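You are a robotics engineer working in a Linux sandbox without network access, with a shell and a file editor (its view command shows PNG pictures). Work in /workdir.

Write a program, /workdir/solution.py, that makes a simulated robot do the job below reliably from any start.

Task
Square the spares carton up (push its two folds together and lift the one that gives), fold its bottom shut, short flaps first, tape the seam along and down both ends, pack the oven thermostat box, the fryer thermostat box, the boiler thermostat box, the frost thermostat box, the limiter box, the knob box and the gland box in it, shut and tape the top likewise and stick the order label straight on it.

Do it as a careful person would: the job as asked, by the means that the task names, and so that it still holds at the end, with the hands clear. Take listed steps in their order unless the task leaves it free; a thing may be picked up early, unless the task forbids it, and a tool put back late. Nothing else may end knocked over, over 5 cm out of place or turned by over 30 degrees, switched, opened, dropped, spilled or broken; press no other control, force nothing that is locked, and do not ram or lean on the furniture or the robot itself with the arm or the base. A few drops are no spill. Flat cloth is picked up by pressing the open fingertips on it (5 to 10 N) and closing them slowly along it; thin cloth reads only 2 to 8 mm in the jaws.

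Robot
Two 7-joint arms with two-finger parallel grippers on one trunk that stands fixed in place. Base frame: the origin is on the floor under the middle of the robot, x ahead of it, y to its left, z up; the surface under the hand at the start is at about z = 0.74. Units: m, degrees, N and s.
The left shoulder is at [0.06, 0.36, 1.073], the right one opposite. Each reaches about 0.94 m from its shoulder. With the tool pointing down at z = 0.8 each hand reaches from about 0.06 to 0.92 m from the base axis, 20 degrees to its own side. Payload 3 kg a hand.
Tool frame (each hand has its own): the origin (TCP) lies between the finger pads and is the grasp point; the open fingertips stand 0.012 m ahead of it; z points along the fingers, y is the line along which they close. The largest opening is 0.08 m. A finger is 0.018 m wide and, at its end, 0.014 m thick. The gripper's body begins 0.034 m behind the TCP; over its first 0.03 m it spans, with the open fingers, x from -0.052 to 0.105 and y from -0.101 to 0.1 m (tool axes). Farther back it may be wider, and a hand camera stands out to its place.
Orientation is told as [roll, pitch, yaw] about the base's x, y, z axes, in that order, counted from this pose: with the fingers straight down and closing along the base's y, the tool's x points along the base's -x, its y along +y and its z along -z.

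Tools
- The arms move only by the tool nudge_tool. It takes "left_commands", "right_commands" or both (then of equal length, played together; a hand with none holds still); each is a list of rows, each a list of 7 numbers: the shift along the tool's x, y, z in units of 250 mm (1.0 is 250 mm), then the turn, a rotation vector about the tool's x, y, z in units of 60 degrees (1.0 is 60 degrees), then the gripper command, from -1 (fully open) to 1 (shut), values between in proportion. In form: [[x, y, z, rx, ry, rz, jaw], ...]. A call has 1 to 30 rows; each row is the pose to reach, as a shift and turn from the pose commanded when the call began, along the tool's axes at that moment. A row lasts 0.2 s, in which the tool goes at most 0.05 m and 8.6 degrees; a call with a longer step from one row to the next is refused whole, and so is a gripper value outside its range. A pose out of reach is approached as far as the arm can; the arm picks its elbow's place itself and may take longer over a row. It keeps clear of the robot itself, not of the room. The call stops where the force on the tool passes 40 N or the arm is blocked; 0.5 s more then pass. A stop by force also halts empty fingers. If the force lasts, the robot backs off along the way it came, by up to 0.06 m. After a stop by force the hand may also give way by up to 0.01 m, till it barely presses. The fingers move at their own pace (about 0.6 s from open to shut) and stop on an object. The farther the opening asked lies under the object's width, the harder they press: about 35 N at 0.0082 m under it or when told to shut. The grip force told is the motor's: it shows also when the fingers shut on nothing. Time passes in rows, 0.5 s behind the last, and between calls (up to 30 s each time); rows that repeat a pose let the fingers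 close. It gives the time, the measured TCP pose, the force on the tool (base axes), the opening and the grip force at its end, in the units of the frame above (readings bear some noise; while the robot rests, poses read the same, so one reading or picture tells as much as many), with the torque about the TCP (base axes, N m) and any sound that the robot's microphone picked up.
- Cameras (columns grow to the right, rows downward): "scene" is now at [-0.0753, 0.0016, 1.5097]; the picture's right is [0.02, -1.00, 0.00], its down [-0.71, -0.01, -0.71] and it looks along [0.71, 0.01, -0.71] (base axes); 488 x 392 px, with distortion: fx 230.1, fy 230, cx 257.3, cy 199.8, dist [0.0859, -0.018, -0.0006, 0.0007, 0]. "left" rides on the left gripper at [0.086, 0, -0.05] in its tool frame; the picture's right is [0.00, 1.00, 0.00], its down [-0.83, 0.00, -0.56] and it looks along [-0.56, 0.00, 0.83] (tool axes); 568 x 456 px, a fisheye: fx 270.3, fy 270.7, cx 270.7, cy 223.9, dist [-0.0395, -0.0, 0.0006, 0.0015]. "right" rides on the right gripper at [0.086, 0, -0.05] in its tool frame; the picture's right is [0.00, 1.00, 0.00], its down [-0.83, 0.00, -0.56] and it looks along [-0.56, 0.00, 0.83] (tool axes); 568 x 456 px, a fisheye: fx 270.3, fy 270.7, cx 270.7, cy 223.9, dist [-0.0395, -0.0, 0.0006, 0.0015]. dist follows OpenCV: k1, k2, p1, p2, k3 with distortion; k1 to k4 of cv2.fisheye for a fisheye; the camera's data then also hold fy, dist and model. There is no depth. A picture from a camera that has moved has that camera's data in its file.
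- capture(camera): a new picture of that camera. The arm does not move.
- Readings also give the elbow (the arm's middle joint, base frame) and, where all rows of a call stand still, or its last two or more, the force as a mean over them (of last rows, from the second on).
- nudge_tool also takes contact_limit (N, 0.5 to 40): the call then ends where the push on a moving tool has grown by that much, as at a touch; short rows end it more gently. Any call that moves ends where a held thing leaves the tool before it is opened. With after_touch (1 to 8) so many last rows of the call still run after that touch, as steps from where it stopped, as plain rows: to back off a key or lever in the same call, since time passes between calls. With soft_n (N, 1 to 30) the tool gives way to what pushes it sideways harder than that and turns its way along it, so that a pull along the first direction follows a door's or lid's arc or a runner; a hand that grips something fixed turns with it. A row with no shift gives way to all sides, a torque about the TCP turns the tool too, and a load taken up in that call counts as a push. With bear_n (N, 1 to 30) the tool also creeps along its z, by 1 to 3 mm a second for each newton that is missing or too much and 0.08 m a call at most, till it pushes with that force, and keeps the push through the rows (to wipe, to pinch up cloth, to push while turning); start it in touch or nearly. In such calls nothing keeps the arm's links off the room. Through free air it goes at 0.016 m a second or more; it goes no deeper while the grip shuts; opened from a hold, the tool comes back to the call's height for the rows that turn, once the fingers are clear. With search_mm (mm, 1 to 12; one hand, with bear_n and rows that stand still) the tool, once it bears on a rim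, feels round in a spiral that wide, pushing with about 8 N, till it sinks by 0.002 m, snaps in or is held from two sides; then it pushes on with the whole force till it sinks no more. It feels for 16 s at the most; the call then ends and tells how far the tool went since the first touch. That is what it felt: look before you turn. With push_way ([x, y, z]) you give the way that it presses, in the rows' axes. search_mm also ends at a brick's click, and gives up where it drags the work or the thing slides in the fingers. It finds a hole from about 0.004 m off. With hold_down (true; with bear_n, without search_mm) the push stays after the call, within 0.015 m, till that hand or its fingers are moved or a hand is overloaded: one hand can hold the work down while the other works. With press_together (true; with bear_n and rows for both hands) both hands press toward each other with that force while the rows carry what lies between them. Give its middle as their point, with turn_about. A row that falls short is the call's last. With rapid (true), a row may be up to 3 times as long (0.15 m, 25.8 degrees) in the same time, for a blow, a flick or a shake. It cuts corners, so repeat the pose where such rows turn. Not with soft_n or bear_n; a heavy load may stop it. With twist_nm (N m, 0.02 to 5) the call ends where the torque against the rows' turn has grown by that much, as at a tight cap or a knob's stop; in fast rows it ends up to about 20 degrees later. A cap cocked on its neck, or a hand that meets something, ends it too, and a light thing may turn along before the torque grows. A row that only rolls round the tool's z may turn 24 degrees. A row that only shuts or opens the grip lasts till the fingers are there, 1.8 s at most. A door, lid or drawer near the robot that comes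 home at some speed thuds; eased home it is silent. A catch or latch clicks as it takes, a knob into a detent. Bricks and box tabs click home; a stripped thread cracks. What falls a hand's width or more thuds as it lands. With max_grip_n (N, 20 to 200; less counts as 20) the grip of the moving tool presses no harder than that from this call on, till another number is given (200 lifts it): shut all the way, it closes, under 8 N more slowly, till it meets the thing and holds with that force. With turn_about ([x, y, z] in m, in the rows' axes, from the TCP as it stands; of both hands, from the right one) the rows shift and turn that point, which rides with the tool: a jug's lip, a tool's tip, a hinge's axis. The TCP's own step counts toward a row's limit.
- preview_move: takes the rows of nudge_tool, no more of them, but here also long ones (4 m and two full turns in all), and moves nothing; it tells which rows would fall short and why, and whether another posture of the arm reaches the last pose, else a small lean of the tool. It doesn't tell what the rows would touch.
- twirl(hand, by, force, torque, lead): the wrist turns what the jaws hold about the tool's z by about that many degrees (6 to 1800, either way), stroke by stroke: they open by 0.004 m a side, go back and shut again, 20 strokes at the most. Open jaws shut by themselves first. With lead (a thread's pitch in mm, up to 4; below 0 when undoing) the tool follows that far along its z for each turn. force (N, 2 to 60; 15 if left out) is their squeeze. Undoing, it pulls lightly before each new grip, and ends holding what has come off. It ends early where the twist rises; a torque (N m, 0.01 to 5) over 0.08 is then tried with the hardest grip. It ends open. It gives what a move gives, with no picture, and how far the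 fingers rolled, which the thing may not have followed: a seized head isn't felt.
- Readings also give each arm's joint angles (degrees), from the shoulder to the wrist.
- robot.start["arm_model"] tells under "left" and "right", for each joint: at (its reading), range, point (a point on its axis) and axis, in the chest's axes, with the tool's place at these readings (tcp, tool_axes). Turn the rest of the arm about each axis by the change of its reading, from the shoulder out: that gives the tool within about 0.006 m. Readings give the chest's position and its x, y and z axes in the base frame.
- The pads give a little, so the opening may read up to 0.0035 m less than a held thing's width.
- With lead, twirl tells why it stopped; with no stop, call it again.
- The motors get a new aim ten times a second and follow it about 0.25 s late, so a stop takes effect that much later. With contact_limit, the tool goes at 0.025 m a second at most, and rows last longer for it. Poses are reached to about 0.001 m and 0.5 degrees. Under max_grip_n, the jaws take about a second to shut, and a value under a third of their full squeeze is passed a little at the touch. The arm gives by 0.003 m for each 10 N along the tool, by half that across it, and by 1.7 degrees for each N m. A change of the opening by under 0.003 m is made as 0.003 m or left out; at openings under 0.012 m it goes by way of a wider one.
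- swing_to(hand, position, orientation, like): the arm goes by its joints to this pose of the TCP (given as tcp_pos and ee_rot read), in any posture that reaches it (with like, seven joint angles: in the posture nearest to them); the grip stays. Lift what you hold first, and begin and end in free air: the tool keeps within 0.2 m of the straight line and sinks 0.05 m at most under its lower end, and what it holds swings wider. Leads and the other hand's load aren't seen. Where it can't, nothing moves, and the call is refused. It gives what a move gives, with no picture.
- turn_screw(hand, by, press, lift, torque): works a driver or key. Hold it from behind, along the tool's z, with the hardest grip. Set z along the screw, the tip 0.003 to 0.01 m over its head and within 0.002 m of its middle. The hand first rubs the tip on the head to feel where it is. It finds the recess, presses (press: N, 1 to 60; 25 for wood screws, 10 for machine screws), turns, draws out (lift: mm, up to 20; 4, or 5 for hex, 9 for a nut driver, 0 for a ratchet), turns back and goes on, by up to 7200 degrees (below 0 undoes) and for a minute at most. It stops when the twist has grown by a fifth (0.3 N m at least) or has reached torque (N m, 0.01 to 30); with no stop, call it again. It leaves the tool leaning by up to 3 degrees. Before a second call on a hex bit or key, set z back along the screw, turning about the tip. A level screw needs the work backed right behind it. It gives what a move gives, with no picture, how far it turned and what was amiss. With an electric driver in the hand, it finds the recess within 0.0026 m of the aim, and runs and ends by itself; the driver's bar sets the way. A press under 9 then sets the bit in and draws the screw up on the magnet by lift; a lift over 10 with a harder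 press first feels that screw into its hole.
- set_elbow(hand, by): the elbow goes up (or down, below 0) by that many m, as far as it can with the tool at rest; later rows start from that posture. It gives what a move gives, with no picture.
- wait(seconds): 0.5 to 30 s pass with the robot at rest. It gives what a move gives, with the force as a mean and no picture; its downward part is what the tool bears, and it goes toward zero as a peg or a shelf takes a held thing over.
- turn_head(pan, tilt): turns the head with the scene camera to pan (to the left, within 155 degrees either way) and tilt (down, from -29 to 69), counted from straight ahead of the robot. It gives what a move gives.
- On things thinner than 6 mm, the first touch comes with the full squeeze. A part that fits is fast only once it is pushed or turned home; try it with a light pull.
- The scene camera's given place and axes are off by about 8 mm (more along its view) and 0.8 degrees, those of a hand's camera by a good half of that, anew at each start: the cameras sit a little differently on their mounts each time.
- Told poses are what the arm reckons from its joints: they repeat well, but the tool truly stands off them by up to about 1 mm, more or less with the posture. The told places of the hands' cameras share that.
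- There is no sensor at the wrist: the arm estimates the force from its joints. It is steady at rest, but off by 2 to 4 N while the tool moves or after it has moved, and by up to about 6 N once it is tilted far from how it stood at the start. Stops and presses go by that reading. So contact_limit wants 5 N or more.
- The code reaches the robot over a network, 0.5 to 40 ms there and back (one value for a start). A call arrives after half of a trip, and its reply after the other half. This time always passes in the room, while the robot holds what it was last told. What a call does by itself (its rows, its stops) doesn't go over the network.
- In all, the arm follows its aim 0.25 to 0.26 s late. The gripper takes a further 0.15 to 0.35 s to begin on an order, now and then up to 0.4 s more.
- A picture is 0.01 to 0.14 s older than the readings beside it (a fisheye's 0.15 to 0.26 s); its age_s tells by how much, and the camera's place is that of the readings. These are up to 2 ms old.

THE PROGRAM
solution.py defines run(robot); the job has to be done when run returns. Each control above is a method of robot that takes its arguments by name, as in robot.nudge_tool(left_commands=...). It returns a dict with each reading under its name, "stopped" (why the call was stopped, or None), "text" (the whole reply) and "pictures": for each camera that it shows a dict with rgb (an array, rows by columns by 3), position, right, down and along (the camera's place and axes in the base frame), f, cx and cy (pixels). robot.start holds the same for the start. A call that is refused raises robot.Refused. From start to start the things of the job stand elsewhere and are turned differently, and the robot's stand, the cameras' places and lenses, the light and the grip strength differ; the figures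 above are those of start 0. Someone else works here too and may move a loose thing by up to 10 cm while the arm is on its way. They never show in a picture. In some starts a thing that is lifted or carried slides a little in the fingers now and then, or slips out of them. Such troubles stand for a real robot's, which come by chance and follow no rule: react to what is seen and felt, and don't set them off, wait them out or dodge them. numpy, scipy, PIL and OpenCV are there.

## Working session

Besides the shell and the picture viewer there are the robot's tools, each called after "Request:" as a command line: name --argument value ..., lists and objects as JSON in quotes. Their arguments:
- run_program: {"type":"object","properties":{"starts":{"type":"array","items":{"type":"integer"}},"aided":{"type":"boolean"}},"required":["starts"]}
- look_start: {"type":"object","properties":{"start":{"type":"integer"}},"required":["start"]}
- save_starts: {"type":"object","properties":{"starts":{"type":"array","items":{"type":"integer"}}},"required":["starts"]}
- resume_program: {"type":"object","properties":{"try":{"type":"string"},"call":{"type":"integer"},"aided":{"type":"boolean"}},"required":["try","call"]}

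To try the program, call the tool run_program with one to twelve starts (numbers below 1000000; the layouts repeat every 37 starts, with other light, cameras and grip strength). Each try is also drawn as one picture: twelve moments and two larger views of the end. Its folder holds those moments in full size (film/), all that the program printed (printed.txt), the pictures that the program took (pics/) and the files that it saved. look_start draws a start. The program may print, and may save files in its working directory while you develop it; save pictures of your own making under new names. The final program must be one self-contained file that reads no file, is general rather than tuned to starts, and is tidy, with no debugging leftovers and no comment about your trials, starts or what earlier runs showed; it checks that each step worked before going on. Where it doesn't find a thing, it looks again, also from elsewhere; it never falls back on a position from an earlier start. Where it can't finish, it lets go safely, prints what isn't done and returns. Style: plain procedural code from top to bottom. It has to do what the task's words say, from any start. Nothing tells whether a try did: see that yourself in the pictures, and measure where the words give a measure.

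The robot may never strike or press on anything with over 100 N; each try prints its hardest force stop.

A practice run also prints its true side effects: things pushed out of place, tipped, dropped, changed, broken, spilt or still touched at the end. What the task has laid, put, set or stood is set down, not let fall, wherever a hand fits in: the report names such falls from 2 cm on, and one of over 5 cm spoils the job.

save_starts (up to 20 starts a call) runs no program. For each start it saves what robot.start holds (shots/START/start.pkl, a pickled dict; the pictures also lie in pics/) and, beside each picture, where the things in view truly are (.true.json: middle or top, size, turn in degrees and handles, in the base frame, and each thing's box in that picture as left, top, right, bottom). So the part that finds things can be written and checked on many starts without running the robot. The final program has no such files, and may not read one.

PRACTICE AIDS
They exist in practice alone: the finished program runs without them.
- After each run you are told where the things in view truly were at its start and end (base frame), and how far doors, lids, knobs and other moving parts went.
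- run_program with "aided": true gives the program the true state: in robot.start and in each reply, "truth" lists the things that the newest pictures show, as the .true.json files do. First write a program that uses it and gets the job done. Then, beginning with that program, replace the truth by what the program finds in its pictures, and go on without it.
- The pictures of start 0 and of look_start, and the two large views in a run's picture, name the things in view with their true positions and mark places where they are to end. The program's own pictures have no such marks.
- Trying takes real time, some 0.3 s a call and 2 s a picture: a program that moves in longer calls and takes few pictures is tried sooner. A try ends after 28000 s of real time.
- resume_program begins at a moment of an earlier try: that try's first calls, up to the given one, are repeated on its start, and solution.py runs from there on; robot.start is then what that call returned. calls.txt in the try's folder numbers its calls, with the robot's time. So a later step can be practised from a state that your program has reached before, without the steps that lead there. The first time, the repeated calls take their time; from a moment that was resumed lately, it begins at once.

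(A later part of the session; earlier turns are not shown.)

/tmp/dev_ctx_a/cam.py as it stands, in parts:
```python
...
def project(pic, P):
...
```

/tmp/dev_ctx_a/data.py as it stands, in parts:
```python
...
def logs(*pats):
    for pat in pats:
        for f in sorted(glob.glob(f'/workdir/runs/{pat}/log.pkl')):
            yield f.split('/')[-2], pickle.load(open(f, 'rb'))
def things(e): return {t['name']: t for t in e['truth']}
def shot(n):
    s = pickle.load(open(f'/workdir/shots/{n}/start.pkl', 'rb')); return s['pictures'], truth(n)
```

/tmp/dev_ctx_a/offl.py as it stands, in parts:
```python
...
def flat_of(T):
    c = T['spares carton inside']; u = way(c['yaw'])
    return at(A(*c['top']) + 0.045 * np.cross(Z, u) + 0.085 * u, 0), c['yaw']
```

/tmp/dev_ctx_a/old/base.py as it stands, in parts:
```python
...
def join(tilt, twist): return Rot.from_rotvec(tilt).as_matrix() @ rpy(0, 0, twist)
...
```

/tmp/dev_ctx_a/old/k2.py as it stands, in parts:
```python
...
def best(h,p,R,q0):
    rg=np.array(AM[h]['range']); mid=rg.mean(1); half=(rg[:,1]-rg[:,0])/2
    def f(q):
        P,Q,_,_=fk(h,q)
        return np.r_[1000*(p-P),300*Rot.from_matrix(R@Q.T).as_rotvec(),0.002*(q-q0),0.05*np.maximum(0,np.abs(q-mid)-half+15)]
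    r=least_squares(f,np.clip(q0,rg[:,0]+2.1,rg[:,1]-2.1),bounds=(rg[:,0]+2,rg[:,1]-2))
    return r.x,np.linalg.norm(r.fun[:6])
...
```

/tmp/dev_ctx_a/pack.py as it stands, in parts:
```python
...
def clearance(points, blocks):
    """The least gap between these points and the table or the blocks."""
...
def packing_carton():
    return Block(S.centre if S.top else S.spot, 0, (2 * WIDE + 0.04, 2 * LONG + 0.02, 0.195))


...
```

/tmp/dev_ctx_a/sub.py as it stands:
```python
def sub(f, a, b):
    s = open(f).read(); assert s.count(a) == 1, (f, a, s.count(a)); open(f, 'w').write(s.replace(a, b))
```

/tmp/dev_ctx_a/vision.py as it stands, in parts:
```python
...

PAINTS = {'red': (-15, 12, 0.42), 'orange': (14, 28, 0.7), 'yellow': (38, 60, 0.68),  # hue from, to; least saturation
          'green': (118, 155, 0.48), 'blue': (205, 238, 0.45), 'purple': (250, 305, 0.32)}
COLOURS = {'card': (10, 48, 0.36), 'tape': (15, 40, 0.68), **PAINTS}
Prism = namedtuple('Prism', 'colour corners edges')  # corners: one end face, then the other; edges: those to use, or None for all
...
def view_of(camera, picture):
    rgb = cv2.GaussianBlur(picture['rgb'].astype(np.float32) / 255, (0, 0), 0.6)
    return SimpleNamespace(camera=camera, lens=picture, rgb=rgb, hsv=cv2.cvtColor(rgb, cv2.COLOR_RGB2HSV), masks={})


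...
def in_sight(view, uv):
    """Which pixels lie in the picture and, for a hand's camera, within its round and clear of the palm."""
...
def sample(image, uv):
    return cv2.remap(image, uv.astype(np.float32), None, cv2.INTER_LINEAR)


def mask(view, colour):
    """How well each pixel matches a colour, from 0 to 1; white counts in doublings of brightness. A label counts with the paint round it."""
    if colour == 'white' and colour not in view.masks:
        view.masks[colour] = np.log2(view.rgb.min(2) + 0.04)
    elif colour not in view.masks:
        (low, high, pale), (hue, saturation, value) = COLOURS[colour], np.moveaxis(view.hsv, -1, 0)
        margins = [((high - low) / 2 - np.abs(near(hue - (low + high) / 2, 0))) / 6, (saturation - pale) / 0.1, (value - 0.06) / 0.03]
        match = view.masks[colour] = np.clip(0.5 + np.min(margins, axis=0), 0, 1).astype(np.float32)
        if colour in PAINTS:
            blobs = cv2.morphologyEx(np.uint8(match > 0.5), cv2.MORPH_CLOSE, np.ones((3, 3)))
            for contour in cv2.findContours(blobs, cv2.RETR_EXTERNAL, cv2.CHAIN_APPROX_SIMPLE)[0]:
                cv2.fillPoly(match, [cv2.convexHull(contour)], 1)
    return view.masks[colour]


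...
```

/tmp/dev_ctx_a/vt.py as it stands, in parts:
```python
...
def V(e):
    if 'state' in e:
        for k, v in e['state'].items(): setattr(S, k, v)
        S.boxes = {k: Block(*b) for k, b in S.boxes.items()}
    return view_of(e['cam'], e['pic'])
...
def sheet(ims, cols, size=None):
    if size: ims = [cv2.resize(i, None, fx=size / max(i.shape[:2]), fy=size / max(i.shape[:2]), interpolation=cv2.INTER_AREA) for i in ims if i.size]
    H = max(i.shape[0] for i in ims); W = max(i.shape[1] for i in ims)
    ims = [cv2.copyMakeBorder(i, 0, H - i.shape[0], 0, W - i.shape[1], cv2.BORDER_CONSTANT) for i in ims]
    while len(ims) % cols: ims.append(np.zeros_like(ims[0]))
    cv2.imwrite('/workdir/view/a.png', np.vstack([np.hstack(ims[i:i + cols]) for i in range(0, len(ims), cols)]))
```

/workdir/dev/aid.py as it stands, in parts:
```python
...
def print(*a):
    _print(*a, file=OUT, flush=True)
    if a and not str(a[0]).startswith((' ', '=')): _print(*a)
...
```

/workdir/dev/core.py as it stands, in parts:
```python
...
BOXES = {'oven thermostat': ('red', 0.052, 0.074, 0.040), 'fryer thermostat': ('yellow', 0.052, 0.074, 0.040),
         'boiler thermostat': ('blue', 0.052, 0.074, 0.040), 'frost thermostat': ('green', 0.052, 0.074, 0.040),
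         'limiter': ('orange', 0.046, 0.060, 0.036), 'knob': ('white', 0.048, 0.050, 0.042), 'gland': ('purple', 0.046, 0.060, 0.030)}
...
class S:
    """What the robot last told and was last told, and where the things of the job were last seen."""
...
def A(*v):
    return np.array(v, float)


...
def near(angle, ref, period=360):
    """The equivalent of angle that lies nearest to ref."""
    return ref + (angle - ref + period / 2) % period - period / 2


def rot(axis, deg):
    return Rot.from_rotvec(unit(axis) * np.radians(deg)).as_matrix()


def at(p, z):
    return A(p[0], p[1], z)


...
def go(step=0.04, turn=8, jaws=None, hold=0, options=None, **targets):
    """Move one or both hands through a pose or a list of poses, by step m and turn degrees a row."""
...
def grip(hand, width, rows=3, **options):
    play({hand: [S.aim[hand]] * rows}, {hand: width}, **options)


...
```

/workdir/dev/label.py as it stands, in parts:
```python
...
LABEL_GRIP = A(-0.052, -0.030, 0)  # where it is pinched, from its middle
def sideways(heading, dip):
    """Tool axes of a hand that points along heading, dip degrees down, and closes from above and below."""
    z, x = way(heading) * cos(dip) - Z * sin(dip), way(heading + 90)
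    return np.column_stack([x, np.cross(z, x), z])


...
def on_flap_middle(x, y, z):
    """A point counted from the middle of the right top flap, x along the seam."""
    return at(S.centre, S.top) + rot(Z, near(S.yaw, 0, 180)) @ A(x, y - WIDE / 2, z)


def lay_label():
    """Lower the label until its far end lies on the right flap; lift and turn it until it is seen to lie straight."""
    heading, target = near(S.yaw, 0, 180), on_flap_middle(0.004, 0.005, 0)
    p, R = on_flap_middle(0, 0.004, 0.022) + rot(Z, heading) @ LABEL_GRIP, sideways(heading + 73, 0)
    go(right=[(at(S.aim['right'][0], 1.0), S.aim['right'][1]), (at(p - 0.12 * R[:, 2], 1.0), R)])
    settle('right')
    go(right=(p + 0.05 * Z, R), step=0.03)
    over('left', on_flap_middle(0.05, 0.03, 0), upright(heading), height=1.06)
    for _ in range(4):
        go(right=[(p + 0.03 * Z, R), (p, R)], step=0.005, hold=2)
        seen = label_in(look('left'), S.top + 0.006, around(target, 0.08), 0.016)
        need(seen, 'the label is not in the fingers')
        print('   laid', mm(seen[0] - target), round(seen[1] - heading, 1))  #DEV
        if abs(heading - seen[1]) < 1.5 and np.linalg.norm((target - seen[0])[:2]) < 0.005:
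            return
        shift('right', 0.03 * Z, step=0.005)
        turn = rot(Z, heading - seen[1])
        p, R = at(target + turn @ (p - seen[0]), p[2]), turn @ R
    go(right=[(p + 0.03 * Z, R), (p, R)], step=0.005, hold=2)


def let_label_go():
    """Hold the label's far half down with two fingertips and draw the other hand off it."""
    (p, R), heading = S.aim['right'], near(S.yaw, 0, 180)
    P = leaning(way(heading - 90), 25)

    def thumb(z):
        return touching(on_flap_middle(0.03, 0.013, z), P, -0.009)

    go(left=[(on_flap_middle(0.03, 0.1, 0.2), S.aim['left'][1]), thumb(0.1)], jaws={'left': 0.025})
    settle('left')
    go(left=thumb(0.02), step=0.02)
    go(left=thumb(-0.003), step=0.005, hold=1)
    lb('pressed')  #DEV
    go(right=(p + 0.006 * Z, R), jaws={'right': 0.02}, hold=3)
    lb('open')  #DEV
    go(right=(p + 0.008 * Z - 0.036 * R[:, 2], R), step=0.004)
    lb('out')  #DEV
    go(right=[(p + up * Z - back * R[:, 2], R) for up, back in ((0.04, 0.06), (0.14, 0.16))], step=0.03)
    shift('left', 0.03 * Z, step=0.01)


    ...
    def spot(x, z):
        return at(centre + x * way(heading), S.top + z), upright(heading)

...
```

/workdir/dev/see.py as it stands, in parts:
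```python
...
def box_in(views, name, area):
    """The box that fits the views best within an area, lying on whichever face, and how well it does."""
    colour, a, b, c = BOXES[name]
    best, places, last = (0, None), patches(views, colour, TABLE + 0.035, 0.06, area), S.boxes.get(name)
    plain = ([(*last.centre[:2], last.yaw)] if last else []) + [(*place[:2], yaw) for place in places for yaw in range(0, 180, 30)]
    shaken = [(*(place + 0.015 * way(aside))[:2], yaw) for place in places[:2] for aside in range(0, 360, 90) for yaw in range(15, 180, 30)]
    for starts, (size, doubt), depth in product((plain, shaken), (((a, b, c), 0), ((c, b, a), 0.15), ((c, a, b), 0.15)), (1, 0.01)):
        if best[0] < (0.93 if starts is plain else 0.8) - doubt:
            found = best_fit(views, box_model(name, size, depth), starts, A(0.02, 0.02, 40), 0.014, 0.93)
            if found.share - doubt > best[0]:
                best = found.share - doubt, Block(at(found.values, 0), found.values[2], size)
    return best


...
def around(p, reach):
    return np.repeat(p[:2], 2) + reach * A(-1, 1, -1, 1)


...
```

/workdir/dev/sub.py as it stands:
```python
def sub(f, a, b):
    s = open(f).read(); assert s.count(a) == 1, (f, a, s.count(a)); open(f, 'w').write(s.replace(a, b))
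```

```bash
cd /workdir/dev; cat > /tmp/e1.py <<'EOF'
from sub import sub
sub('label.py', """    heading, target = near(S.yaw, 0, 180), on_flap_middle(0.004, 0.005, 0)
    p, R = on_flap_middle(0, 0.004, 0.022) + rot(Z, heading) @ LABEL_GRIP, sideways(heading + 73, 0)
""", """    heading, target = near(S.yaw, 0, 180) - 2.3, on_flap_middle(0.003, 0.005, 0)  # it swings left as it is let go
    p, R = on_flap_middle(0.003, 0.006, 0.022) + rot(Z, heading) @ LABEL_GRIP, sideways(heading + 74, 0)
""")
sub('label.py', """    go(right=(p + 0.006 * Z, R), jaws={'right': 0.02}, hold=3)
""", """    grip('right', 0.013)
    go(right=(p + 0.006 * Z, R), jaws={'right': 0.02}, hold=3)
""")
EOF
PYTHONPATH=. python3 /tmp/e1.py; python3 lv.py 098_start11 1 3 11,12,13,18,19,20,21,22,62; python3 lv.py 098_start11 1 3 list | cut -c1-700;  python3 lv.py 098_start11 1 3 11,12,18,19,21,62
```

```text
/workdir/runs/098_start11/ (1368, 1704, 3)
0:s/find_flat_carton 1:s/look_over 2:l/look_over 3:l/look_over 4:l/look_over 5:l/look_over 6:r/look_over 7:r/look_over 8:r/look_over 9:r/look_over 10:s/find_flat_carton 11:l/find_boxes 12:l/find_boxes 13:l/find_boxes 14:l/find_boxes 15:l/pick 16:l/pick 17:l/pick 18:l/pick 19:l/square_up 20:r/square_up 21:s/trouble 22:s/find_flat_carton 23:l/square_carton 24:l/find_boxes 25:l/find_boxes 26:l/square_up 27:r/square_up 28:l/find_carton 29:r/find_carton 30:l/find_carton 31:r/find_carton 32:l/find_carton 33:r/find_carton 34:l/find_carton 35:r/find_carton 36:l/find_carton 37:r/find_carton 38:l/find_carton 39:r/find_carton 40:s/turned 41:l/find_carton 42:r/find_carton 43:r/take_gun 44:s/gun gripped 
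/workdir/runs/098_start11/ (912, 1704, 3)
```

View /workdir/view/a.png

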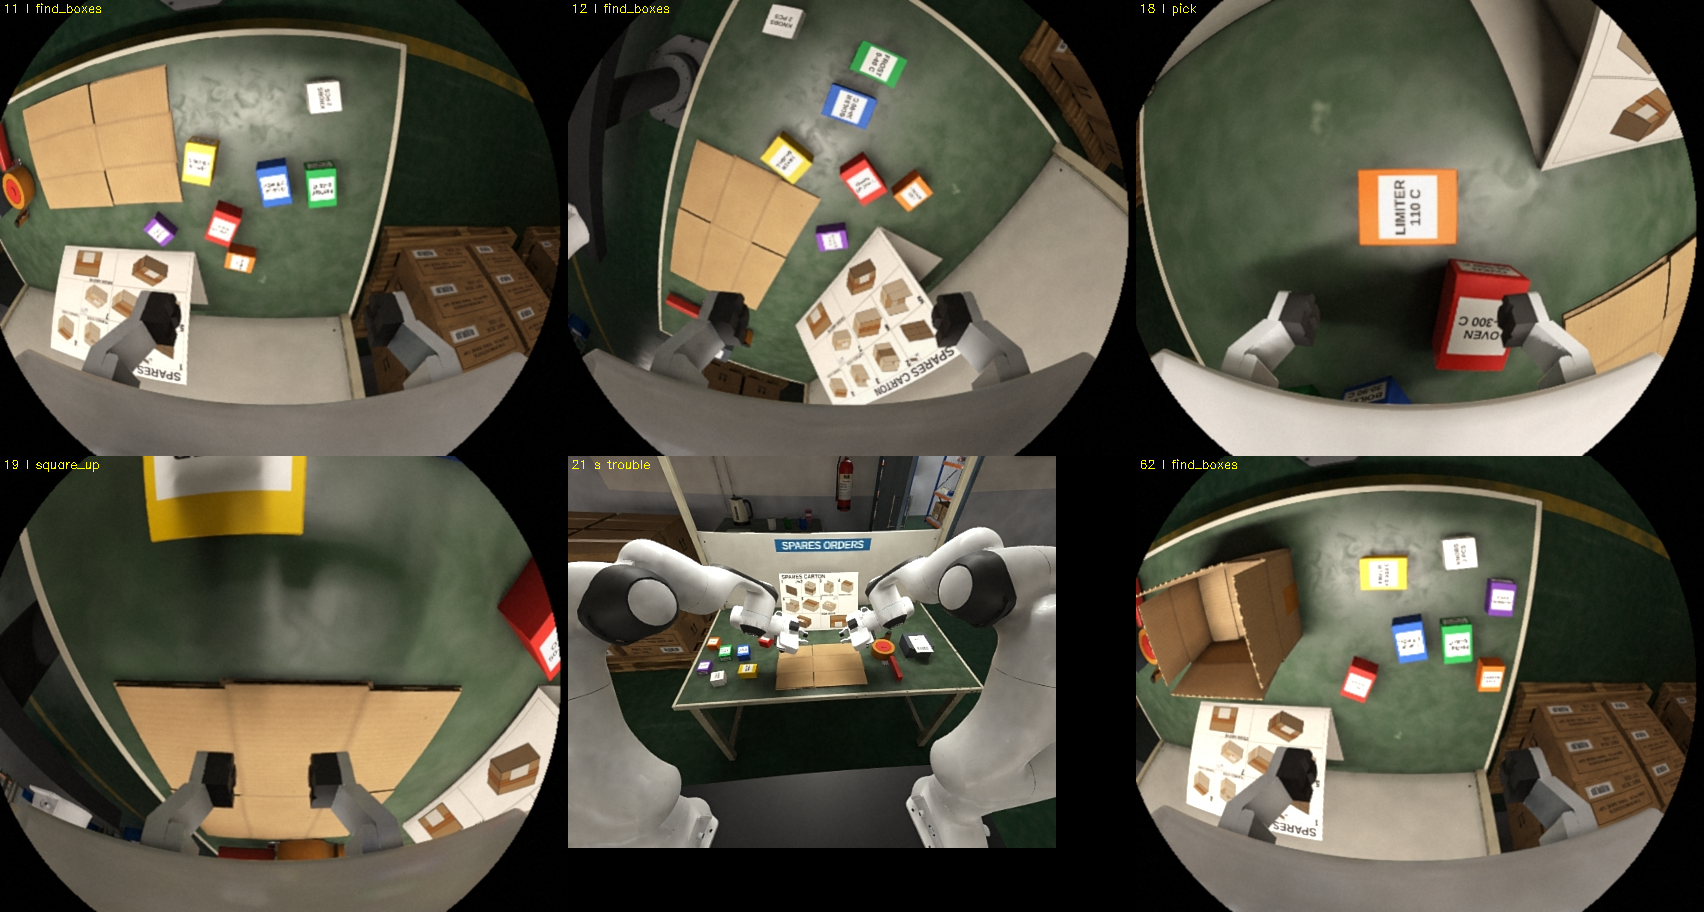

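```bash
cd /workdir/dev; cat vt.py; cat cs.py | head -40; cat t_box.py | head -50
```

```text
import time, traceback
exec(open('/workdir/dev/offl.py').read()); exec(open('/workdir/dev/data.py').read())
for _f in 'vision see job pack gun label'.split(): exec(''.join(l for l in open(f'/workdir/dev/{_f}.py') if '#DEV' not in l))
def V(e):
    if 'state' in e:
        for k, v in e['state'].items(): setattr(S, k, v)
        S.boxes = {k: Block(*b) for k, b in S.boxes.items()}
    return view_of(e['cam'], e['pic'])
def mm(v): return '[' + ' '.join(f'{1000 * x:.1f}' for x in v) + ']'
def LL(run): return pickle.load(open(sorted(glob.glob(f'/workdir/runs/{run}*/log.pkl'), key=len)[0], 'rb'))
def draw(view, prisms, scale=2, crop=True, radius=3):
    im = cv2.resize(view.lens['rgb'][..., ::-1], None, fx=scale, fy=scale, interpolation=cv2.INTER_CUBIC); im = np.clip(255 * (im / 255.0) ** 0.7, 0, 255).astype(np.uint8); U = []
    for p in prisms:
        for i, j in outline(view, p.corners):
            if p.edges is None or (i, j) in p.edges:
                uv = project(view, np.linspace(p.corners[i], p.corners[j], 14)); U.append(uv)
                for u in uv: cv2.circle(im, tuple(((u + 0.5) * scale - 0.5).round().astype(int)), 1, (255, 255, 0), -1)
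    if crop and U:
        U = np.vstack(U); a = np.maximum((U.min(0) - 15) * scale, 0).astype(int); b = np.maximum((U.max(0) + 15) * scale, 30).astype(int); im = im[a[1]:b[1], a[0]:b[0]]
    return im
def sheet(ims, cols, size=None):
    if size: ims = [cv2.resize(i, None, fx=size / max(i.shape[:2]), fy=size / max(i.shape[:2]), interpolation=cv2.INTER_AREA) for i in ims if i.size]
    H = max(i.shape[0] for i in ims); W = max(i.shape[1] for i in ims)
    ims = [cv2.copyMakeBorder(i, 0, H - i.shape[0], 0, W - i.shape[1], cv2.BORDER_CONSTANT) for i in ims]
    while len(ims) % cols: ims.append(np.zeros_like(ims[0]))
    cv2.imwrite('/workdir/view/a.png', np.vstack([np.hstack(ims[i:i + cols]) for i in range(0, len(ims), cols)]))
exec(open('offl.py').read()); exec(open('cam.py').read()); exec(open('data.py').read())
def samp(pic, P):
    uv = project(pic, P); h, w = pic['rgb'].shape[:2]
    if (uv < 3).any() or (uv[:, 0] > w - 4).any() or (uv[:, 1] > h - 4).any(): return None
    return np.median(pic['rgb'][uv[:, 1].round().astype(int), uv[:, 0].round().astype(int)].astype(float), axis=0)
rows = {}
for run, L in logs('076_*', '086_*'):
    for e in L:
        T = things(e); pic = e['pic']
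        if e['cam'] == 'scene' or not (e['tag'] in ('flat', 'survey', 'gun hover') or e['tag'].startswith('box')): continue
        palm = np.median(pic['rgb'][-22:-4, 230:330].reshape(-1, 3), axis=0)
        rows.setdefault('palm', []).append((palm, palm))
        for k, t in T.items():
            if k.endswith(' box') and t['centre'][2] < 0.765:
                c = A(*t['centre']); s = A(*t['size']) / 2; Rr = rot(Z, t['yaw'])
                if np.linalg.norm(c - pic['position']) > 0.45: continue
                P = [c + Rr @ A(a * (s[0] - 0.004), b * (s[1] - 0.004), s[2]) for a, b in [(1, 0), (-1, 0), (0, 1), (0, -1), (1, 1), (-1, 1), (1, -1), (-1, -1)]]
                uv = project(pic, np.array(P))
                if (uv[:, 1] > 300).any() or (np.linalg.norm(uv - (pic['cx'], pic['cy']), axis=1) > 230).any(): continue
                px = pic['rgb'][uv[:, 1].round().astype(int), uv[:, 0].round().astype(int)].astype(float)
                sat = px.max(1) - px.min(1); v = px[np.argsort(sat)[-2]] if 'knob' not in k else px[np.argsort(px.sum(1))[-2]]
                rows.setdefault(k, []).append((v, palm))
        if e['tag'] == 'flat':
            m, yaw = flat_of(T)
            v = samp(pic, np.array([at(m, 0.753) + 0.04 * A(a, b, 0) for a in (-1, 0, 1) for b in (-1, 0, 1)])); rows.setdefault('card', []).append((v, palm))
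            v = samp(pic, np.array([at(m, 0.74) + 0.23 * a * way(yaw) + b * 0.03 * way(yaw + 90) for a in (-1, 1) for b in (-2, -1, 0, 1, 2)]))
            if v is not None: rows.setdefault('table', []).append((v, palm))
        if e['tag'] == 'gun hover':
            t = T['red tape gun']; c = A(*t['centre']); Rr = rot(Z, t['yaw'])
            rows.setdefault('handle', []).append((samp(pic, np.array([at(c + Rr @ A(x, -0.017, 0), 0.785) for x in np.linspace(-0.09, -0.05, 7)])), palm))
            rows.setdefault('roll', []).append((samp(pic, np.array([at(c + Rr @ A(0.036, 0.01, 0) + 0.046 * way(a), 0.793) for a in range(0, 360, 30)])), palm))
def hsv(v):
    return cv2.cvtColor(np.float32(v / 255).reshape(1, -1, 3), cv2.COLOR_RGB2HSV)[0]
for k, r in rows.items():
    r = [x for x in r if x[0] is not None]
    if not r: continue
    v = np.array([x[0] for x in r]); p = np.array([x[1] for x in r])
    out = f'{k[:8]:8} n={len(v):3} med {np.median(v, 0)}'
    for w in (v, v / p * p.mean(1, keepdims=True)):
        h = hsv(w); h[:, 0] = near(h[:, 0], np.median(near(h[:, 0], h[0, 0])))
exec(open('vt.py').read()); import sys
SHORT_EDGES = int(sys.argv[1]); ims = []; EE = []; ES = []
for run, L in logs('086_*', '076_start0', '076_start8'):
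    g, m, yaw = calib(L); out = []; t0 = time.time()
    def rep(name, T, views, area, acc):
        sh, b = box_in(views, name, area); t = T[name + ' box']
        if b is None: out.append(f'{name[:4]} NONE'); ims.append(draw(views[-1], [Prism('', block(t['centre'], t['yaw'], A(*t['size'])), None)])); return
        d = b.centre[:2] - t['centre'][:2]; a = near(b.yaw - t['yaw'], 0, 90 if name == 'knob' else 180); acc.append([*(1000 * d), a])
        if sh < 0.8 or np.abs(d).max() > 0.003 or abs(a) > 2.5:
            out.append(f"{name[:4]}{mm(d)}{a:.0f} {sh:.2f}" + ('' if b.size == BOXES[name][1:] else ' TIP') + (f" tilt{t['tilt']}" if t['tilt'] else ''))
            if sh < 0.7 or np.abs(d).max() > 0.006: ims.append(draw(views[-1], [Prism('', block(b.centre, b.yaw, A(*b.size)), None)]))
    T = {}
    for e in L[7:10]: T.update(things(e))
    sv = [V(L[8])]
    for name in BOXES: rep(name, T, sv, (0.44, 0.97, -0.2, 0.64), ES)
    out.append('|')
    for e in L:
        if e['tag'].startswith('box ') and e['cam'] != 'scene' and e['tag'][4:] + ' box' in things(e):
            p, R = e['pose'][e['cam']]; q = p + 0.09 * R[:, 2]
            rep(e['tag'][4:], things(e), [V(e)], (q[0] - 0.14, q[0] + 0.14, q[1] - 0.14, q[1] + 0.14), EE)
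    print(run, f'{g.share:.2f} {time.time() - t0:.0f}s', ' '.join(out))
print('survey', np.median(np.abs(ES), 0), np.percentile(np.abs(ES), 90, 0), 'hover', len(EE), np.median(np.abs(EE), 0), np.percentile(np.abs(EE), 90, 0))
if ims: sheet(ims[:18], 6, 250)
```

Request:
save_starts --starts '[5000,5001,5002,5003,5004,5005,5006,5007,5008,5009,5010,5011,5012,5013,5014,5015,5016,5017,5018,5019]'

```text
shots/5000: start.pkl, pics/000_scene.true.json, pics/000_right.true.json, pics/000_left.true.json
shots/5001: start.pkl, pics/000_scene.true.json, pics/000_right.true.json, pics/000_left.true.json
shots/5002: start.pkl, pics/000_scene.true.json, pics/000_right.true.json, pics/000_left.true.json
shots/5003: start.pkl, pics/000_scene.true.json, pics/000_right.true.json, pics/000_left.true.json
shots/5004: start.pkl, pics/000_scene.true.json, pics/000_right.true.json, pics/000_left.true.json
shots/5005: start.pkl, pics/000_scene.true.json, pics/000_right.true.json, pics/000_left.true.json
shots/5006: start.pkl, pics/000_scene.true.json, pics/000_right.true.json, pics/000_left.true.json
shots/5007: start.pkl, pics/000_scene.true.json, pics/000_right.true.json, pics/000_left.true.json
shots/5008: start.pkl, pics/000_scene.true.json, pics/000_right.true.json, pics/000_left.true.json
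shots/5009: start.pkl, pics/000_scene.true.json, pics/000_right.true.json, pics/000_left.true.json
shots/5010: start.pkl, pics/000_scene.true.json, pics/000_right.true.json, pics/000_left.true.json
shots/5011: start.pkl, pics/000_scene.true.json, pics/000_right.true.json, pics/000_left.true.json
shots/5012: start.pkl, pics/000_scene.true.json, pics/000_right.true.json, pics/000_left.true.json
shots/5013: start.pkl, pics/000_scene.true.json, pics/000_right.true.json, pics/000_left.true.json
shots/5014: start.pkl, pics/000_scene.true.json, pics/000_right.true.json, pics/000_left.true.json
shots/5015: start.pkl, pics/000_scene.true.json, pics/000_right.true.json, pics/000_left.true.json
shots/5016: start.pkl, pics/000_scene.true.json, pics/000_right.true.json, pics/000_left.true.json
shots/5017: start.pkl, pics/000_scene.true.json, pics/000_right.true.json, pics/000_left.true.json
shots/5018: start.pkl, pics/000_scene.true.json, pics/000_right.true.json, pics/000_left.true.json
shots/5019: start.pkl, pics/000_scene.true.json, pics/000_right.true.json, pics/000_left.true.json
```

```bash
cd /workdir/dev; cat data.py offl.py; ls ../shots/5000 ../shots/5000/pics
```

```text
import glob, pickle, json, os
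def logs(*pats):
    for pat in pats:
        for f in sorted(glob.glob(f'/workdir/runs/{pat}/log.pkl')):
            yield f.split('/')[-2], pickle.load(open(f, 'rb'))
def things(e): return {t['name']: t for t in e['truth']}
def shot(n):
    s = pickle.load(open(f'/workdir/shots/{n}/start.pkl', 'rb')); return s['pictures'], truth(n)
import pickle, types
exec(open('/workdir/dev/core.py').read())
def load(n=5):
    S.robot = types.SimpleNamespace(start=pickle.load(open(f'/workdir/shots/{n}/start.pkl','rb'))); begin(S.robot)
load()
np.set_printoptions(precision=3, suppress=True, linewidth=160)
import json, glob
def truth(n):
    T = {}
    for f in sorted(glob.glob(f'/workdir/shots/{n}/pics/*.true.json')):
        t = json.load(open(f)); t = t.get('things', t) if isinstance(t, dict) else t
        T.update({x['name']: x for x in t})
    return T
def flat_of(T):
    c = T['spares carton inside']; u = way(c['yaw'])
    return at(A(*c['top']) + 0.045 * np.cross(Z, u) + 0.085 * u, 0), c['yaw']
../shots/5000:
pics
start.pkl

../shots/5000/pics:
000_left.json
000_left.png
000_left.true.json
000_right.json
000_right.png
000_right.true.json
000_scene.json
000_scene.png
000_scene.true.json
```

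Request:
save_starts --starts '[5020,5021,5022,5023,5024,5025,5026,5027,5028,5029,5030,5031,5032,5033,5034,5035,5036,5037,5038,5039]'

```text
shots/5020: start.pkl, pics/000_scene.true.json, pics/000_right.true.json, pics/000_left.true.json
shots/5021: start.pkl, pics/000_scene.true.json, pics/000_right.true.json, pics/000_left.true.json
shots/5022: start.pkl, pics/000_scene.true.json, pics/000_right.true.json, pics/000_left.true.json
shots/5023: start.pkl, pics/000_scene.true.json, pics/000_right.true.json, pics/000_left.true.json
shots/5024: start.pkl, pics/000_scene.true.json, pics/000_right.true.json, pics/000_left.true.json
shots/5025: start.pkl, pics/000_scene.true.json, pics/000_right.true.json, pics/000_left.true.json
shots/5026: start.pkl, pics/000_scene.true.json, pics/000_right.true.json, pics/000_left.true.json
shots/5027: start.pkl, pics/000_scene.true.json, pics/000_right.true.json, pics/000_left.true.json
shots/5028: start.pkl, pics/000_scene.true.json, pics/000_right.true.json, pics/000_left.true.json
shots/5029: start.pkl, pics/000_scene.true.json, pics/000_right.true.json, pics/000_left.true.json
shots/5030: start.pkl, pics/000_scene.true.json, pics/000_right.true.json, pics/000_left.true.json
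shots/5031: start.pkl, pics/000_scene.true.json, pics/000_right.true.json, pics/000_left.true.json
shots/5032: start.pkl, pics/000_scene.true.json, pics/000_right.true.json, pics/000_left.true.json
shots/5033: start.pkl, pics/000_scene.true.json, pics/000_right.true.json, pics/000_left.true.json
shots/5034: start.pkl, pics/000_scene.true.json, pics/000_right.true.json, pics/000_left.true.json
shots/5035: start.pkl, pics/000_scene.true.json, pics/000_right.true.json, pics/000_left.true.json
shots/5036: start.pkl, pics/000_scene.true.json, pics/000_right.true.json, pics/000_left.true.json
shots/5037: start.pkl, pics/000_scene.true.json, pics/000_right.true.json, pics/000_left.true.json
shots/5038: start.pkl, pics/000_scene.true.json, pics/000_right.true.json, pics/000_left.true.json
shots/5039: start.pkl, pics/000_scene.true.json, pics/000_right.true.json, pics/000_left.true.json
```

```bash
cd /workdir/dev; cat > cs2.py <<'EOF'
exec(open('vt.py').read())
N = sorted(int(d) for d in os.listdir('/workdir/shots') if d.isdigit())
rows = []; ims = []
for n in N:
    pics, T = shot(n); S.mounts = {}
    m, yaw = flat_of(T)
    for cam in ('right', 'scene'):
        v = view_of(cam, pics[cam])
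        P = np.array([at(m, 0.753) + 0.03 * A(a, b, 0) for a in range(-3, 4) for b in range(-3, 4)]); uv = project(v, P); ok = in_sight(v, uv)
        if cam == 'right': ok &= uv[:, 1] < 270
        if ok.sum() < 5: continue
        h = np.median(sample(v.hsv, uv[ok][None])[0], 0); rows.append((n, cam, *h))
for cam in ('right', 'scene'):
    R = np.array([r[2:] for r in rows if r[1] == cam]); ids = [r[0] for r in rows if r[1] == cam]
    print(cam, len(R), 'hue', np.percentile(R[:, 0], [0, 5, 50, 95, 100]), 'sat', np.percentile(R[:, 1], [0, 5, 50, 95, 100]), 'val', np.percentile(R[:, 2], [0, 5, 25, 50, 75, 95, 100]))
    print(' brightest', [(ids[i], *np.round(R[i], 2).tolist()) for i in np.argsort(-R[:, 2])[:6]]); print(' palest', [(ids[i], *np.round(R[i], 2).tolist()) for i in np.argsort(R[:, 1])[:6]])
    if cam == 'right':
        sel = [ids[i] for i in list(np.argsort(-R[:, 2])[:4]) + list(np.argsort(R[:, 1])[:2]) + list(np.argsort(R[:, 2])[:2]) + [np.argmin(R[:, 0]), np.argmax(R[:, 0])] + list(np.argsort(-R[:, 1])[:2])]
for n in sel:
    im = shot(n)[0]['right']['rgb'][..., ::-1].copy(); cv2.putText(im, str(n), (5, 25), 0, 0.9, (0, 255, 255), 2); ims.append(im)
sheet(ims, 4, 400)
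EOF
python3 cs2.py
```

```text
right 77 hue [27.741 29.693 32.879 36.823 40.595] sat [0.388 0.426 0.508 0.598 0.618] val [0.315 0.384 0.518 0.595 0.717 0.917 0.995]
 brightest [(11, 40.59000015258789, 0.4300000071525574, 0.9900000095367432), (5002, 36.52000045776367, 0.4699999988079071, 0.9900000095367432), (29, 35.68000030517578, 0.41999998688697815, 0.9599999785423279), (27, 33.15999984741211, 0.41999998688697815, 0.9399999976158142), (18, 31.8799991607666, 0.5600000023841858, 0.9100000262260437), (5031, 35.689998626708984, 0.5400000214576721, 0.8899999856948853)]
 palest [(5021, 36.88999938964844, 0.38999998569488525, 0.7699999809265137), (10, 40.189998626708984, 0.41999998688697815, 0.6000000238418579), (27, 33.15999984741211, 0.41999998688697815, 0.9399999976158142), (29, 35.68000030517578, 0.41999998688697815, 0.9599999785423279), (17, 31.040000915527344, 0.4300000071525574, 0.6200000047683716), (11, 40.59000015258789, 0.4300000071525574, 0.9900000095367432)]
scene 77 hue [28.095 29.472 33.251 36.517 40.556] sat [0.369 0.431 0.512 0.592 0.621] val [0.345 0.42  0.512 0.603 0.723 0.875 0.96 ]
 brightest [(5002, 34.470001220703125, 0.49000000953674316, 0.9599999785423279), (18, 31.690000534057617, 0.5400000214576721, 0.9200000166893005), (5031, 33.2599983215332, 0.5600000023841858, 0.9100000262260437), (27, 36.380001068115234, 0.4099999964237213, 0.8799999952316284), (5021, 35.04999923706055, 0.4300000071525574, 0.8700000047683716), (11, 36.45000076293945, 0.4399999976158142, 0.8500000238418579)]
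 palest [(5007, 39.189998626708984, 0.3700000047683716, 0.8299999833106995), (29, 40.560001373291016, 0.3700000047683716, 0.8399999737739563), (27, 36.380001068115234, 0.4099999964237213, 0.8799999952316284), (5021, 35.04999923706055, 0.4300000071525574, 0.8700000047683716), (5022, 33.130001068115234, 0.4300000071525574, 0.6000000238418579), (28, 34.959999084472656, 0.4399999976158142, 0.7400000095367432)]
```

View /workdir/view/a.png

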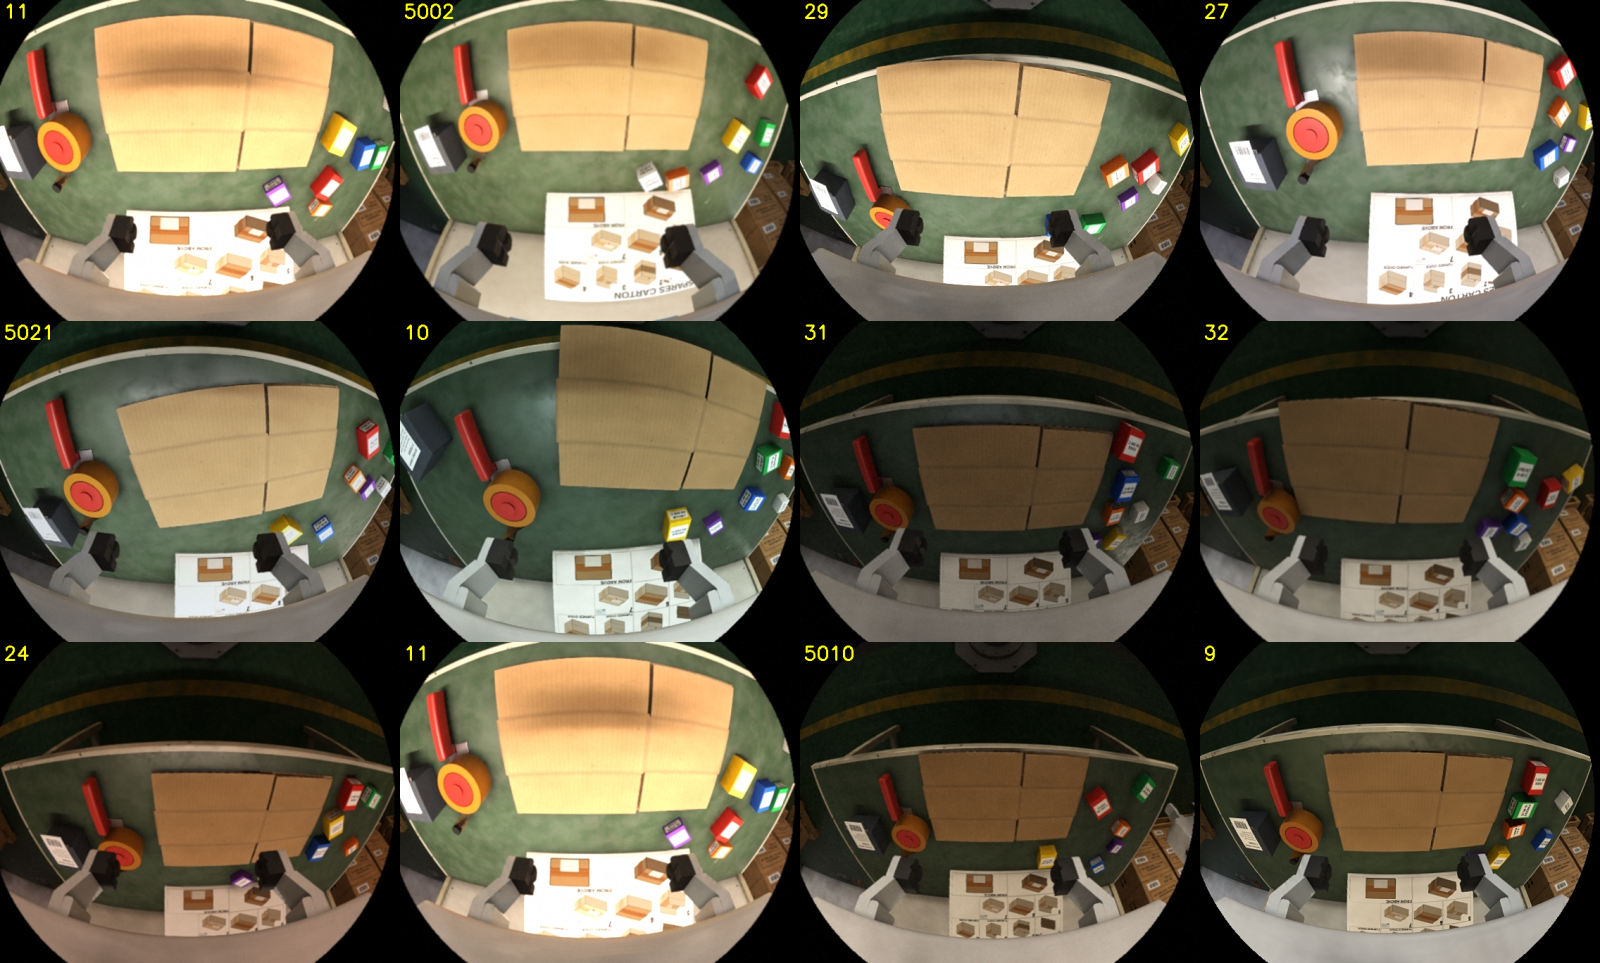

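```bash
cd /workdir/dev; cat > cs3.py <<'EOF'
exec(open('vt.py').read())
def hsv(v): return cv2.cvtColor(np.float32(v).reshape(1, -1, 3), cv2.COLOR_RGB2HSV)[0]
def card_of(views, m):
    px = []
    for v in views:
        P = np.array([at(m, 0.753) + 0.02 * A(a, b, 0) for a in range(-5, 6) for b in range(-5, 6)]); uv = project(v, P); ok = in_sight(v, uv)
        if v.camera != 'scene': ok &= uv[:, 1] < 270
        if ok.any(): px.append(sample(v.rgb, uv[ok][None])[0])
    return np.median(np.vstack(px), 0)
NOM = A(1, 0.77, 0.49); rows = {}; C = []
for run, L in logs('095_*', '098_*'):
    cal = [e for e in L[:10] if e['tag'] == 'look_over']; m = at(L[12]['state']['flat'], 0); S.mounts = L[12]['state']['mounts']
    card = {c: card_of([view_of(c, e['pic']) for e in cal if e['cam'] == c], m) for c in ('left', 'right', 'scene')}
    print(run, *[f"{c[0]} {np.round(hsv(card[c])[0], 2)}" for c in card])
    for e in L:
        if e['tag'] not in ('pick', 'find_boxes'): continue
        v = V(e); g = NOM / card[e['cam']] * card[e['cam']][0]
        for k, t in things(e).items():
            if k.endswith(' box') and t['centre'][2] < 0.765 and not t['tilt'] and 'knob' not in k:
                c = A(*t['centre']); s = A(*t['size']) / 2; Rr = rot(Z, t['yaw'])
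                if np.linalg.norm(c[:2] - S.spot[:2]) < 0.14 and S.top: continue
                P = np.array([c + Rr @ A(a * (s[0] - 0.005), b * (s[1] - 0.007), s[2]) for a in (-0.8, 0, 0.8) for b in (-1, 1)])
                uv = project(v, P)
                if not in_sight(v, uv).all() or (uv[:, 1] > 280).any(): continue
                px = np.median(sample(v.rgb, uv[None])[0], 0)
                rows.setdefault((k, e['tag']), []).append((*hsv(px)[0], *hsv(px * g)[0]))
for k, r in sorted(rows.items()):
    r = np.array(r); q = [1, 5, 50, 95, 99]
    for c in (0, 3): r[:, c] = near(r[:, c], np.median(near(r[:, c], r[0, c])))
    print(k[0][:6], k[1][:4], len(r), 'hue', np.percentile(r[:, 0], q).round(), '->', np.percentile(r[:, 3], q).round(), 'sat', np.percentile(r[:, 1], q).round(2), '->', np.percentile(r[:, 4], q).round(2))
EOF
python3 cs3.py
```

```text
095_start1 l [35.78  0.51  0.68] r [36.48  0.48  0.7 ] s [34.99  0.52  0.65]
095_start2 l [35.63  0.55  0.59] r [34.35  0.53  0.66] s [34.23  0.55  0.6 ]
095_start4 l [33.24  0.54  0.65] r [31.06  0.56  0.71] s [33.63  0.51  0.72]
095_start6 l [32.    0.59  0.49] r [32.72  0.56  0.5 ] s [32.12  0.57  0.6 ]
098_start11 l [33.3   0.46  0.83] r [41.7   0.43  1.  ] s [36.48  0.44  0.86]
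098_start12 l [35.38  0.51  0.51] r [34.34  0.5   0.53] s [35.87  0.48  0.58]
098_start13 l [30.69  0.56  0.55] r [30.08  0.56  0.51] s [29.91  0.55  0.61]
098_start15 l [31.64  0.52  0.59] r [34.13  0.49  0.56] s [32.72  0.48  0.58]
098_start16 l [32.06  0.59  0.7 ] r [33.14  0.58  0.68] s [32.71  0.59  0.82]
098_start24 l [32.16  0.53  0.62] r [27.79  0.6   0.59] s [31.26  0.53  0.56]
098_start35 l [30.99  0.54  0.67] r [31.94  0.53  0.64] s [28.72  0.59  0.71]
098_start6 l [31.95  0.59  0.49] r [32.69  0.56  0.49] s [32.17  0.57  0.6 ]
098_start7 l [33.63  0.52  0.56] r [34.52  0.51  0.62] s [34.48  0.5   0.63]
098_start9 l [32.5   0.61  0.5 ] r [31.74  0.6   0.5 ] s [31.38  0.62  0.47]
boiler find 50 hue [217. 218. 220. 222. 222.] -> [217. 218. 221. 223. 223.] sat [0.6  0.6  0.69 0.75 0.76] -> [0.57 0.58 0.71 0.79 0.8 ]
boiler pick 22 hue [218. 219. 220. 221. 222.] -> [217. 217. 221. 222. 222.] sat [0.68 0.68 0.72 0.77 0.78] -> [0.67 0.69 0.74 0.79 0.79]
frost  find 51 hue [122. 124. 131. 133. 133.] -> [128. 128. 133. 134. 134.] sat [0.6  0.62 0.68 0.75 0.75] -> [0.6  0.62 0.69 0.76 0.76]
frost  pick 23 hue [126. 126. 130. 134. 134.] -> [127. 131. 133. 134. 134.] sat [0.61 0.68 0.72 0.78 0.79] -> [0.61 0.69 0.72 0.79 0.8 ]
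fryer  find 49 hue [43. 43. 47. 57. 60.] -> [45. 46. 48. 56. 57.] sat [0.54 0.58 0.88 0.92 0.93] -> [0.58 0.6  0.86 0.91 0.92]
fryer  pick 30 hue [42. 43. 45. 48. 50.] -> [44. 44. 46. 48. 53.] sat [0.7  0.8  0.89 0.96 0.97] -> [0.64 0.79 0.89 0.96 0.96]
gland  find 37 hue [275. 277. 281. 294. 294.] -> [272. 272. 277. 289. 290.] sat [0.3  0.32 0.51 0.58 0.59] -> [0.36 0.38 0.54 0.6  0.62]
gland  pick 43 hue [274. 275. 280. 288. 293.] -> [271. 272. 276. 284. 285.] sat [0.47 0.53 0.57 0.63 0.64] -> [0.52 0.53 0.59 0.65 0.66]
limite find 45 hue [22. 22. 23. 30. 31.] -> [22. 23. 24. 29. 31.] sat [0.6  0.65 0.85 0.91 0.91] -> [0.6  0.68 0.85 0.89 0.9 ]
limite pick 33 hue [20. 21. 23. 26. 27.] -> [21. 21. 23. 27. 27.] sat [0.69 0.78 0.89 0.93 0.94] -> [0.72 0.79 0.88 0.93 0.94]
oven t find 50 hue [3. 3. 4. 5. 6.] -> [2. 3. 3. 6. 6.] sat [0.68 0.69 0.82 0.86 0.87] -> [0.71 0.72 0.8  0.84 0.85]
oven t pick 15 hue [3. 3. 3. 5. 5.] -> [2. 2. 3. 4. 4.] sat [0.81 0.81 0.83 0.87 0.88] -> [0.78 0.79 0.82 0.88 0.88]
```

```bash
cd /workdir/dev; cp vision.py /tmp/vision_old.py; cat > /tmp/e1.py <<'EOF'
from sub import sub
sub('vision.py', """        margins = [((high - low) / 2 - np.abs(near(hue - (low + high) / 2, 0))) / 6, (saturation - pale) / 0.1, (value - 0.06) / 0.03]
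""", """        glare = np.clip(4 * value - 3, 0, 1)  # overexposed paint looks paler and yellower
        high, pale = high + 5 * glare, pale * (1 - 0.26 * glare)
        margins = [((high - low) / 2 - np.abs(near(hue - (low + high) / 2, 0))) / 6, (saturation - pale) / 0.1, (value - 0.06) / 0.03]
""")
sub('vision.py', "'yellow': (38, 60, 0.68)", "'yellow': (38, 62, 0.66)")
sub('vision.py', "'card': (10, 48, 0.36), 'tape': (15, 40, 0.68), ", "'card': (10, 48, 0.33), ")
sub('see.py', """            if found.share - doubt > best[0]:
""", """            if found.share - doubt > best[0] and not (S.top and clearance(at(found.values, 0.85)[None], [packing_carton()]) < 0.002):
""")
EOF
grep -n "'tape'" *.py | head; PYTHONPATH=. python3 /tmp/e1.py; cat > t_b2.py <<'EOF'
exec(open('vt.py').read()); import sys
old, gain = sys.argv[1] == 'old', float(sys.argv[2])
if old: exec(''.join(l for l in open('/tmp/vision_old.py') if '#DEV' not in l))
R = {}
for run, L in logs(*sys.argv[3:]):
    out = []; first = True
    for i, e in enumerate(L):
        if e['tag'] not in ('pick', 'find_boxes'): continue
        e['pic']['rgb'] = np.clip(e['pic']['rgb'] * gain, 0, 255).astype(np.uint8)
        v = V(e); T = things(e); p, Rr = e['pose'][e['cam']]
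        if e['tag'] == 'find_boxes':
            if L[i - 1]['tag'] == 'find_boxes' or not first: continue
            names, area = [n for n in BOXES if n + ' box' in T], (0.44, 0.97, -0.2, 0.64); first = False
        else:
            q = p + 0.09 * Rr[:, 2]; names = [min(S.boxes, key=lambda n: np.linalg.norm(S.boxes[n].centre[:2] - q[:2]))]; area = around(S.boxes[names[0]].centre, 0.13)
        for n in names:
            if n + ' box' not in T: continue
            sh, b = box_in([v], n, area); t = T[n + ' box']; d = np.linalg.norm(b.centre[:2] - t['centre'][:2]) if b else 1
            R.setdefault(e['tag'], []).append((sh, d))
            if sh < 0.7 or d > 0.006: out.append(f"{e['tag'][0]}{i}:{n[:3]} {sh:.2f}/{1000 * d:.0f}")
    print(run[4:], *out, flush=True)
for k, r in R.items(): r = np.array(r); print(k, len(r), 'share', np.percentile(r[:, 0], [2, 10, 50]), 'err', 1000 * np.percentile(r[:, 1], [50, 90, 98]))
EOF
(time python3 t_b2.py old 1 '098_start1[12]' 098_start24 098_start6 > /tmp/o1 2>&1 & python3 t_b2.py new 1 '098_start1[12]' 098_start24 098_start6 > /tmp/o2 2>&1; wait) 2>&1 | grep real; cat /tmp/o1 /tmp/o2; python3 t_b2.py old 1.55 '095_start[14]' 098_start16 098_start35 > /tmp/o1 2>&1 & python3 t_b2.py new 1.55 '095_start[14]' 098_start16 098_start35 > /tmp/o2 2>&1; wait; cat /tmp/o1 /tmp/o2
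```

```text
vision.py:7:COLOURS = {'card': (10, 48, 0.36), 'tape': (15, 40, 0.68), **PAINTS}
real	0m12.557s
start11 f11:fry 0.49/30 f11:lim 0.54/31 p18:lim 0.56/1
start12 f11:gla 0.86/6
start24 f11:fro 0.94/6 f11:lim 1.00/8 f11:kno 1.00/7 f11:gla 1.00/7
start6
find_boxes 28 share [0.519 0.848 1.   ] err [ 1.854  7.265 30.255]
pick 37 share [0.69  0.809 0.987] err [0.973 2.048 4.07 ]
start11
start12 f11:gla 0.86/6
start24 f11:fro 0.94/6 f11:lim 1.00/8 f11:kno 1.00/7 f11:gla 1.00/7
start6
find_boxes 28 share [0.839 0.906 1.   ] err [1.854 6.346 7.329]
pick 37 share [0.809 0.827 0.988] err [0.973 2.048 4.076]
start1 f11:lim 0.62/29 p63:lim 0.64/2
start4 f11:fry 0.61/2
start16 f11:fry 0.86/37 f11:fro 0.65/1 p13:fry 0.27/2
start35 f12:lim 0.69/3
find_boxes 28 share [0.616 0.68  0.966] err [ 2.24   5.186 32.673]
pick 38 share [0.546 0.801 0.974] err [1.536 2.328 3.299]
start1 f11:lim 0.79/27
start4
start16 f11:fro 0.65/1
start35
find_boxes 28 share [0.695 0.814 0.987] err [ 1.916  3.91  15.699]
pick 38 share [0.801 0.867 1.   ] err [1.5   2.328 3.269]
```

```bash
cd /workdir/runs; grep -l -E "held thing left" */printed.txt */log.txt 2>/dev/null | cut -d/ -f1 | sort -u | while read d; do f=$d/log.txt; [ -f $f ] || f=$d/printed.txt; echo "$d: $(grep -B1 -E 'held thing left' $f | cut -c1-75 | tr '\n' '|' | cut -c1-260)"; done | tail -24; grep -h -E "^The .* box:" 09[58]*/log.txt | cut -c1-100
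```

```text
064_start26:    carton [628 -80 0] -92.0 88.1|   !! stopped in row 5 (left hand): the held thing left the tool; the comma|
076_start21:    gripped boiler thermostat 0.0511 17.1 qL[  0  74  2  54 -12  25 -163] qR|stopped in row 4 (left hand): the held thing left the tool; the commanded p|
086_start14:    gripped fryer thermostat 0.051 18.7 qL[ 1 68 -11 61 18 38 -14] qR[-35 -3|stopped in row 5 (left hand): the held thing left the tool; the commanded p|
086_start33:    gripped limiter 0.0445 22.1 qL[-13 39 -6 110  7 31 -59] qR[-18 24  5 112|stopped in row 4 (left hand): the held thing left the tool; the commanded p|--|   force 21.7|TROUBLE stopped in row 4 (right hand): the held thing left the tool; the co|
092_start14:    force 28.7|tape_seam: stopped in row 1 (right hand): the held thing left the tool; the|
093_start14:    gun [-41 17 -0] -11.0 89 0.022|TROUBLE stopped in row 5 (right hand): the held thing left the tool; the co|
095_start2:    gripped boiler thermostat 0.0512 505.2|The boiler thermostat box: stopped in row 4 (left hand): the held thing lef|
098_start12:    carton [-3 -0] 91.2 sk-1 0.88 err [-1 2] 0.2|The fryer thermostat box: stopped in row 1 (left hand): the held thing left|
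The boiler thermostat box: stopped in row 4 (left hand): the held thing left the tool; the commanded
The fryer thermostat box: stopped in row 1 (left hand): the held thing left the tool; the commanded 
The boiler thermostat box: the boiler thermostat box is not in the jaws
The frost thermostat box: the frost thermostat box is not in the jaws
The fryer thermostat box: the fryer thermostat box is not in the jaws
```

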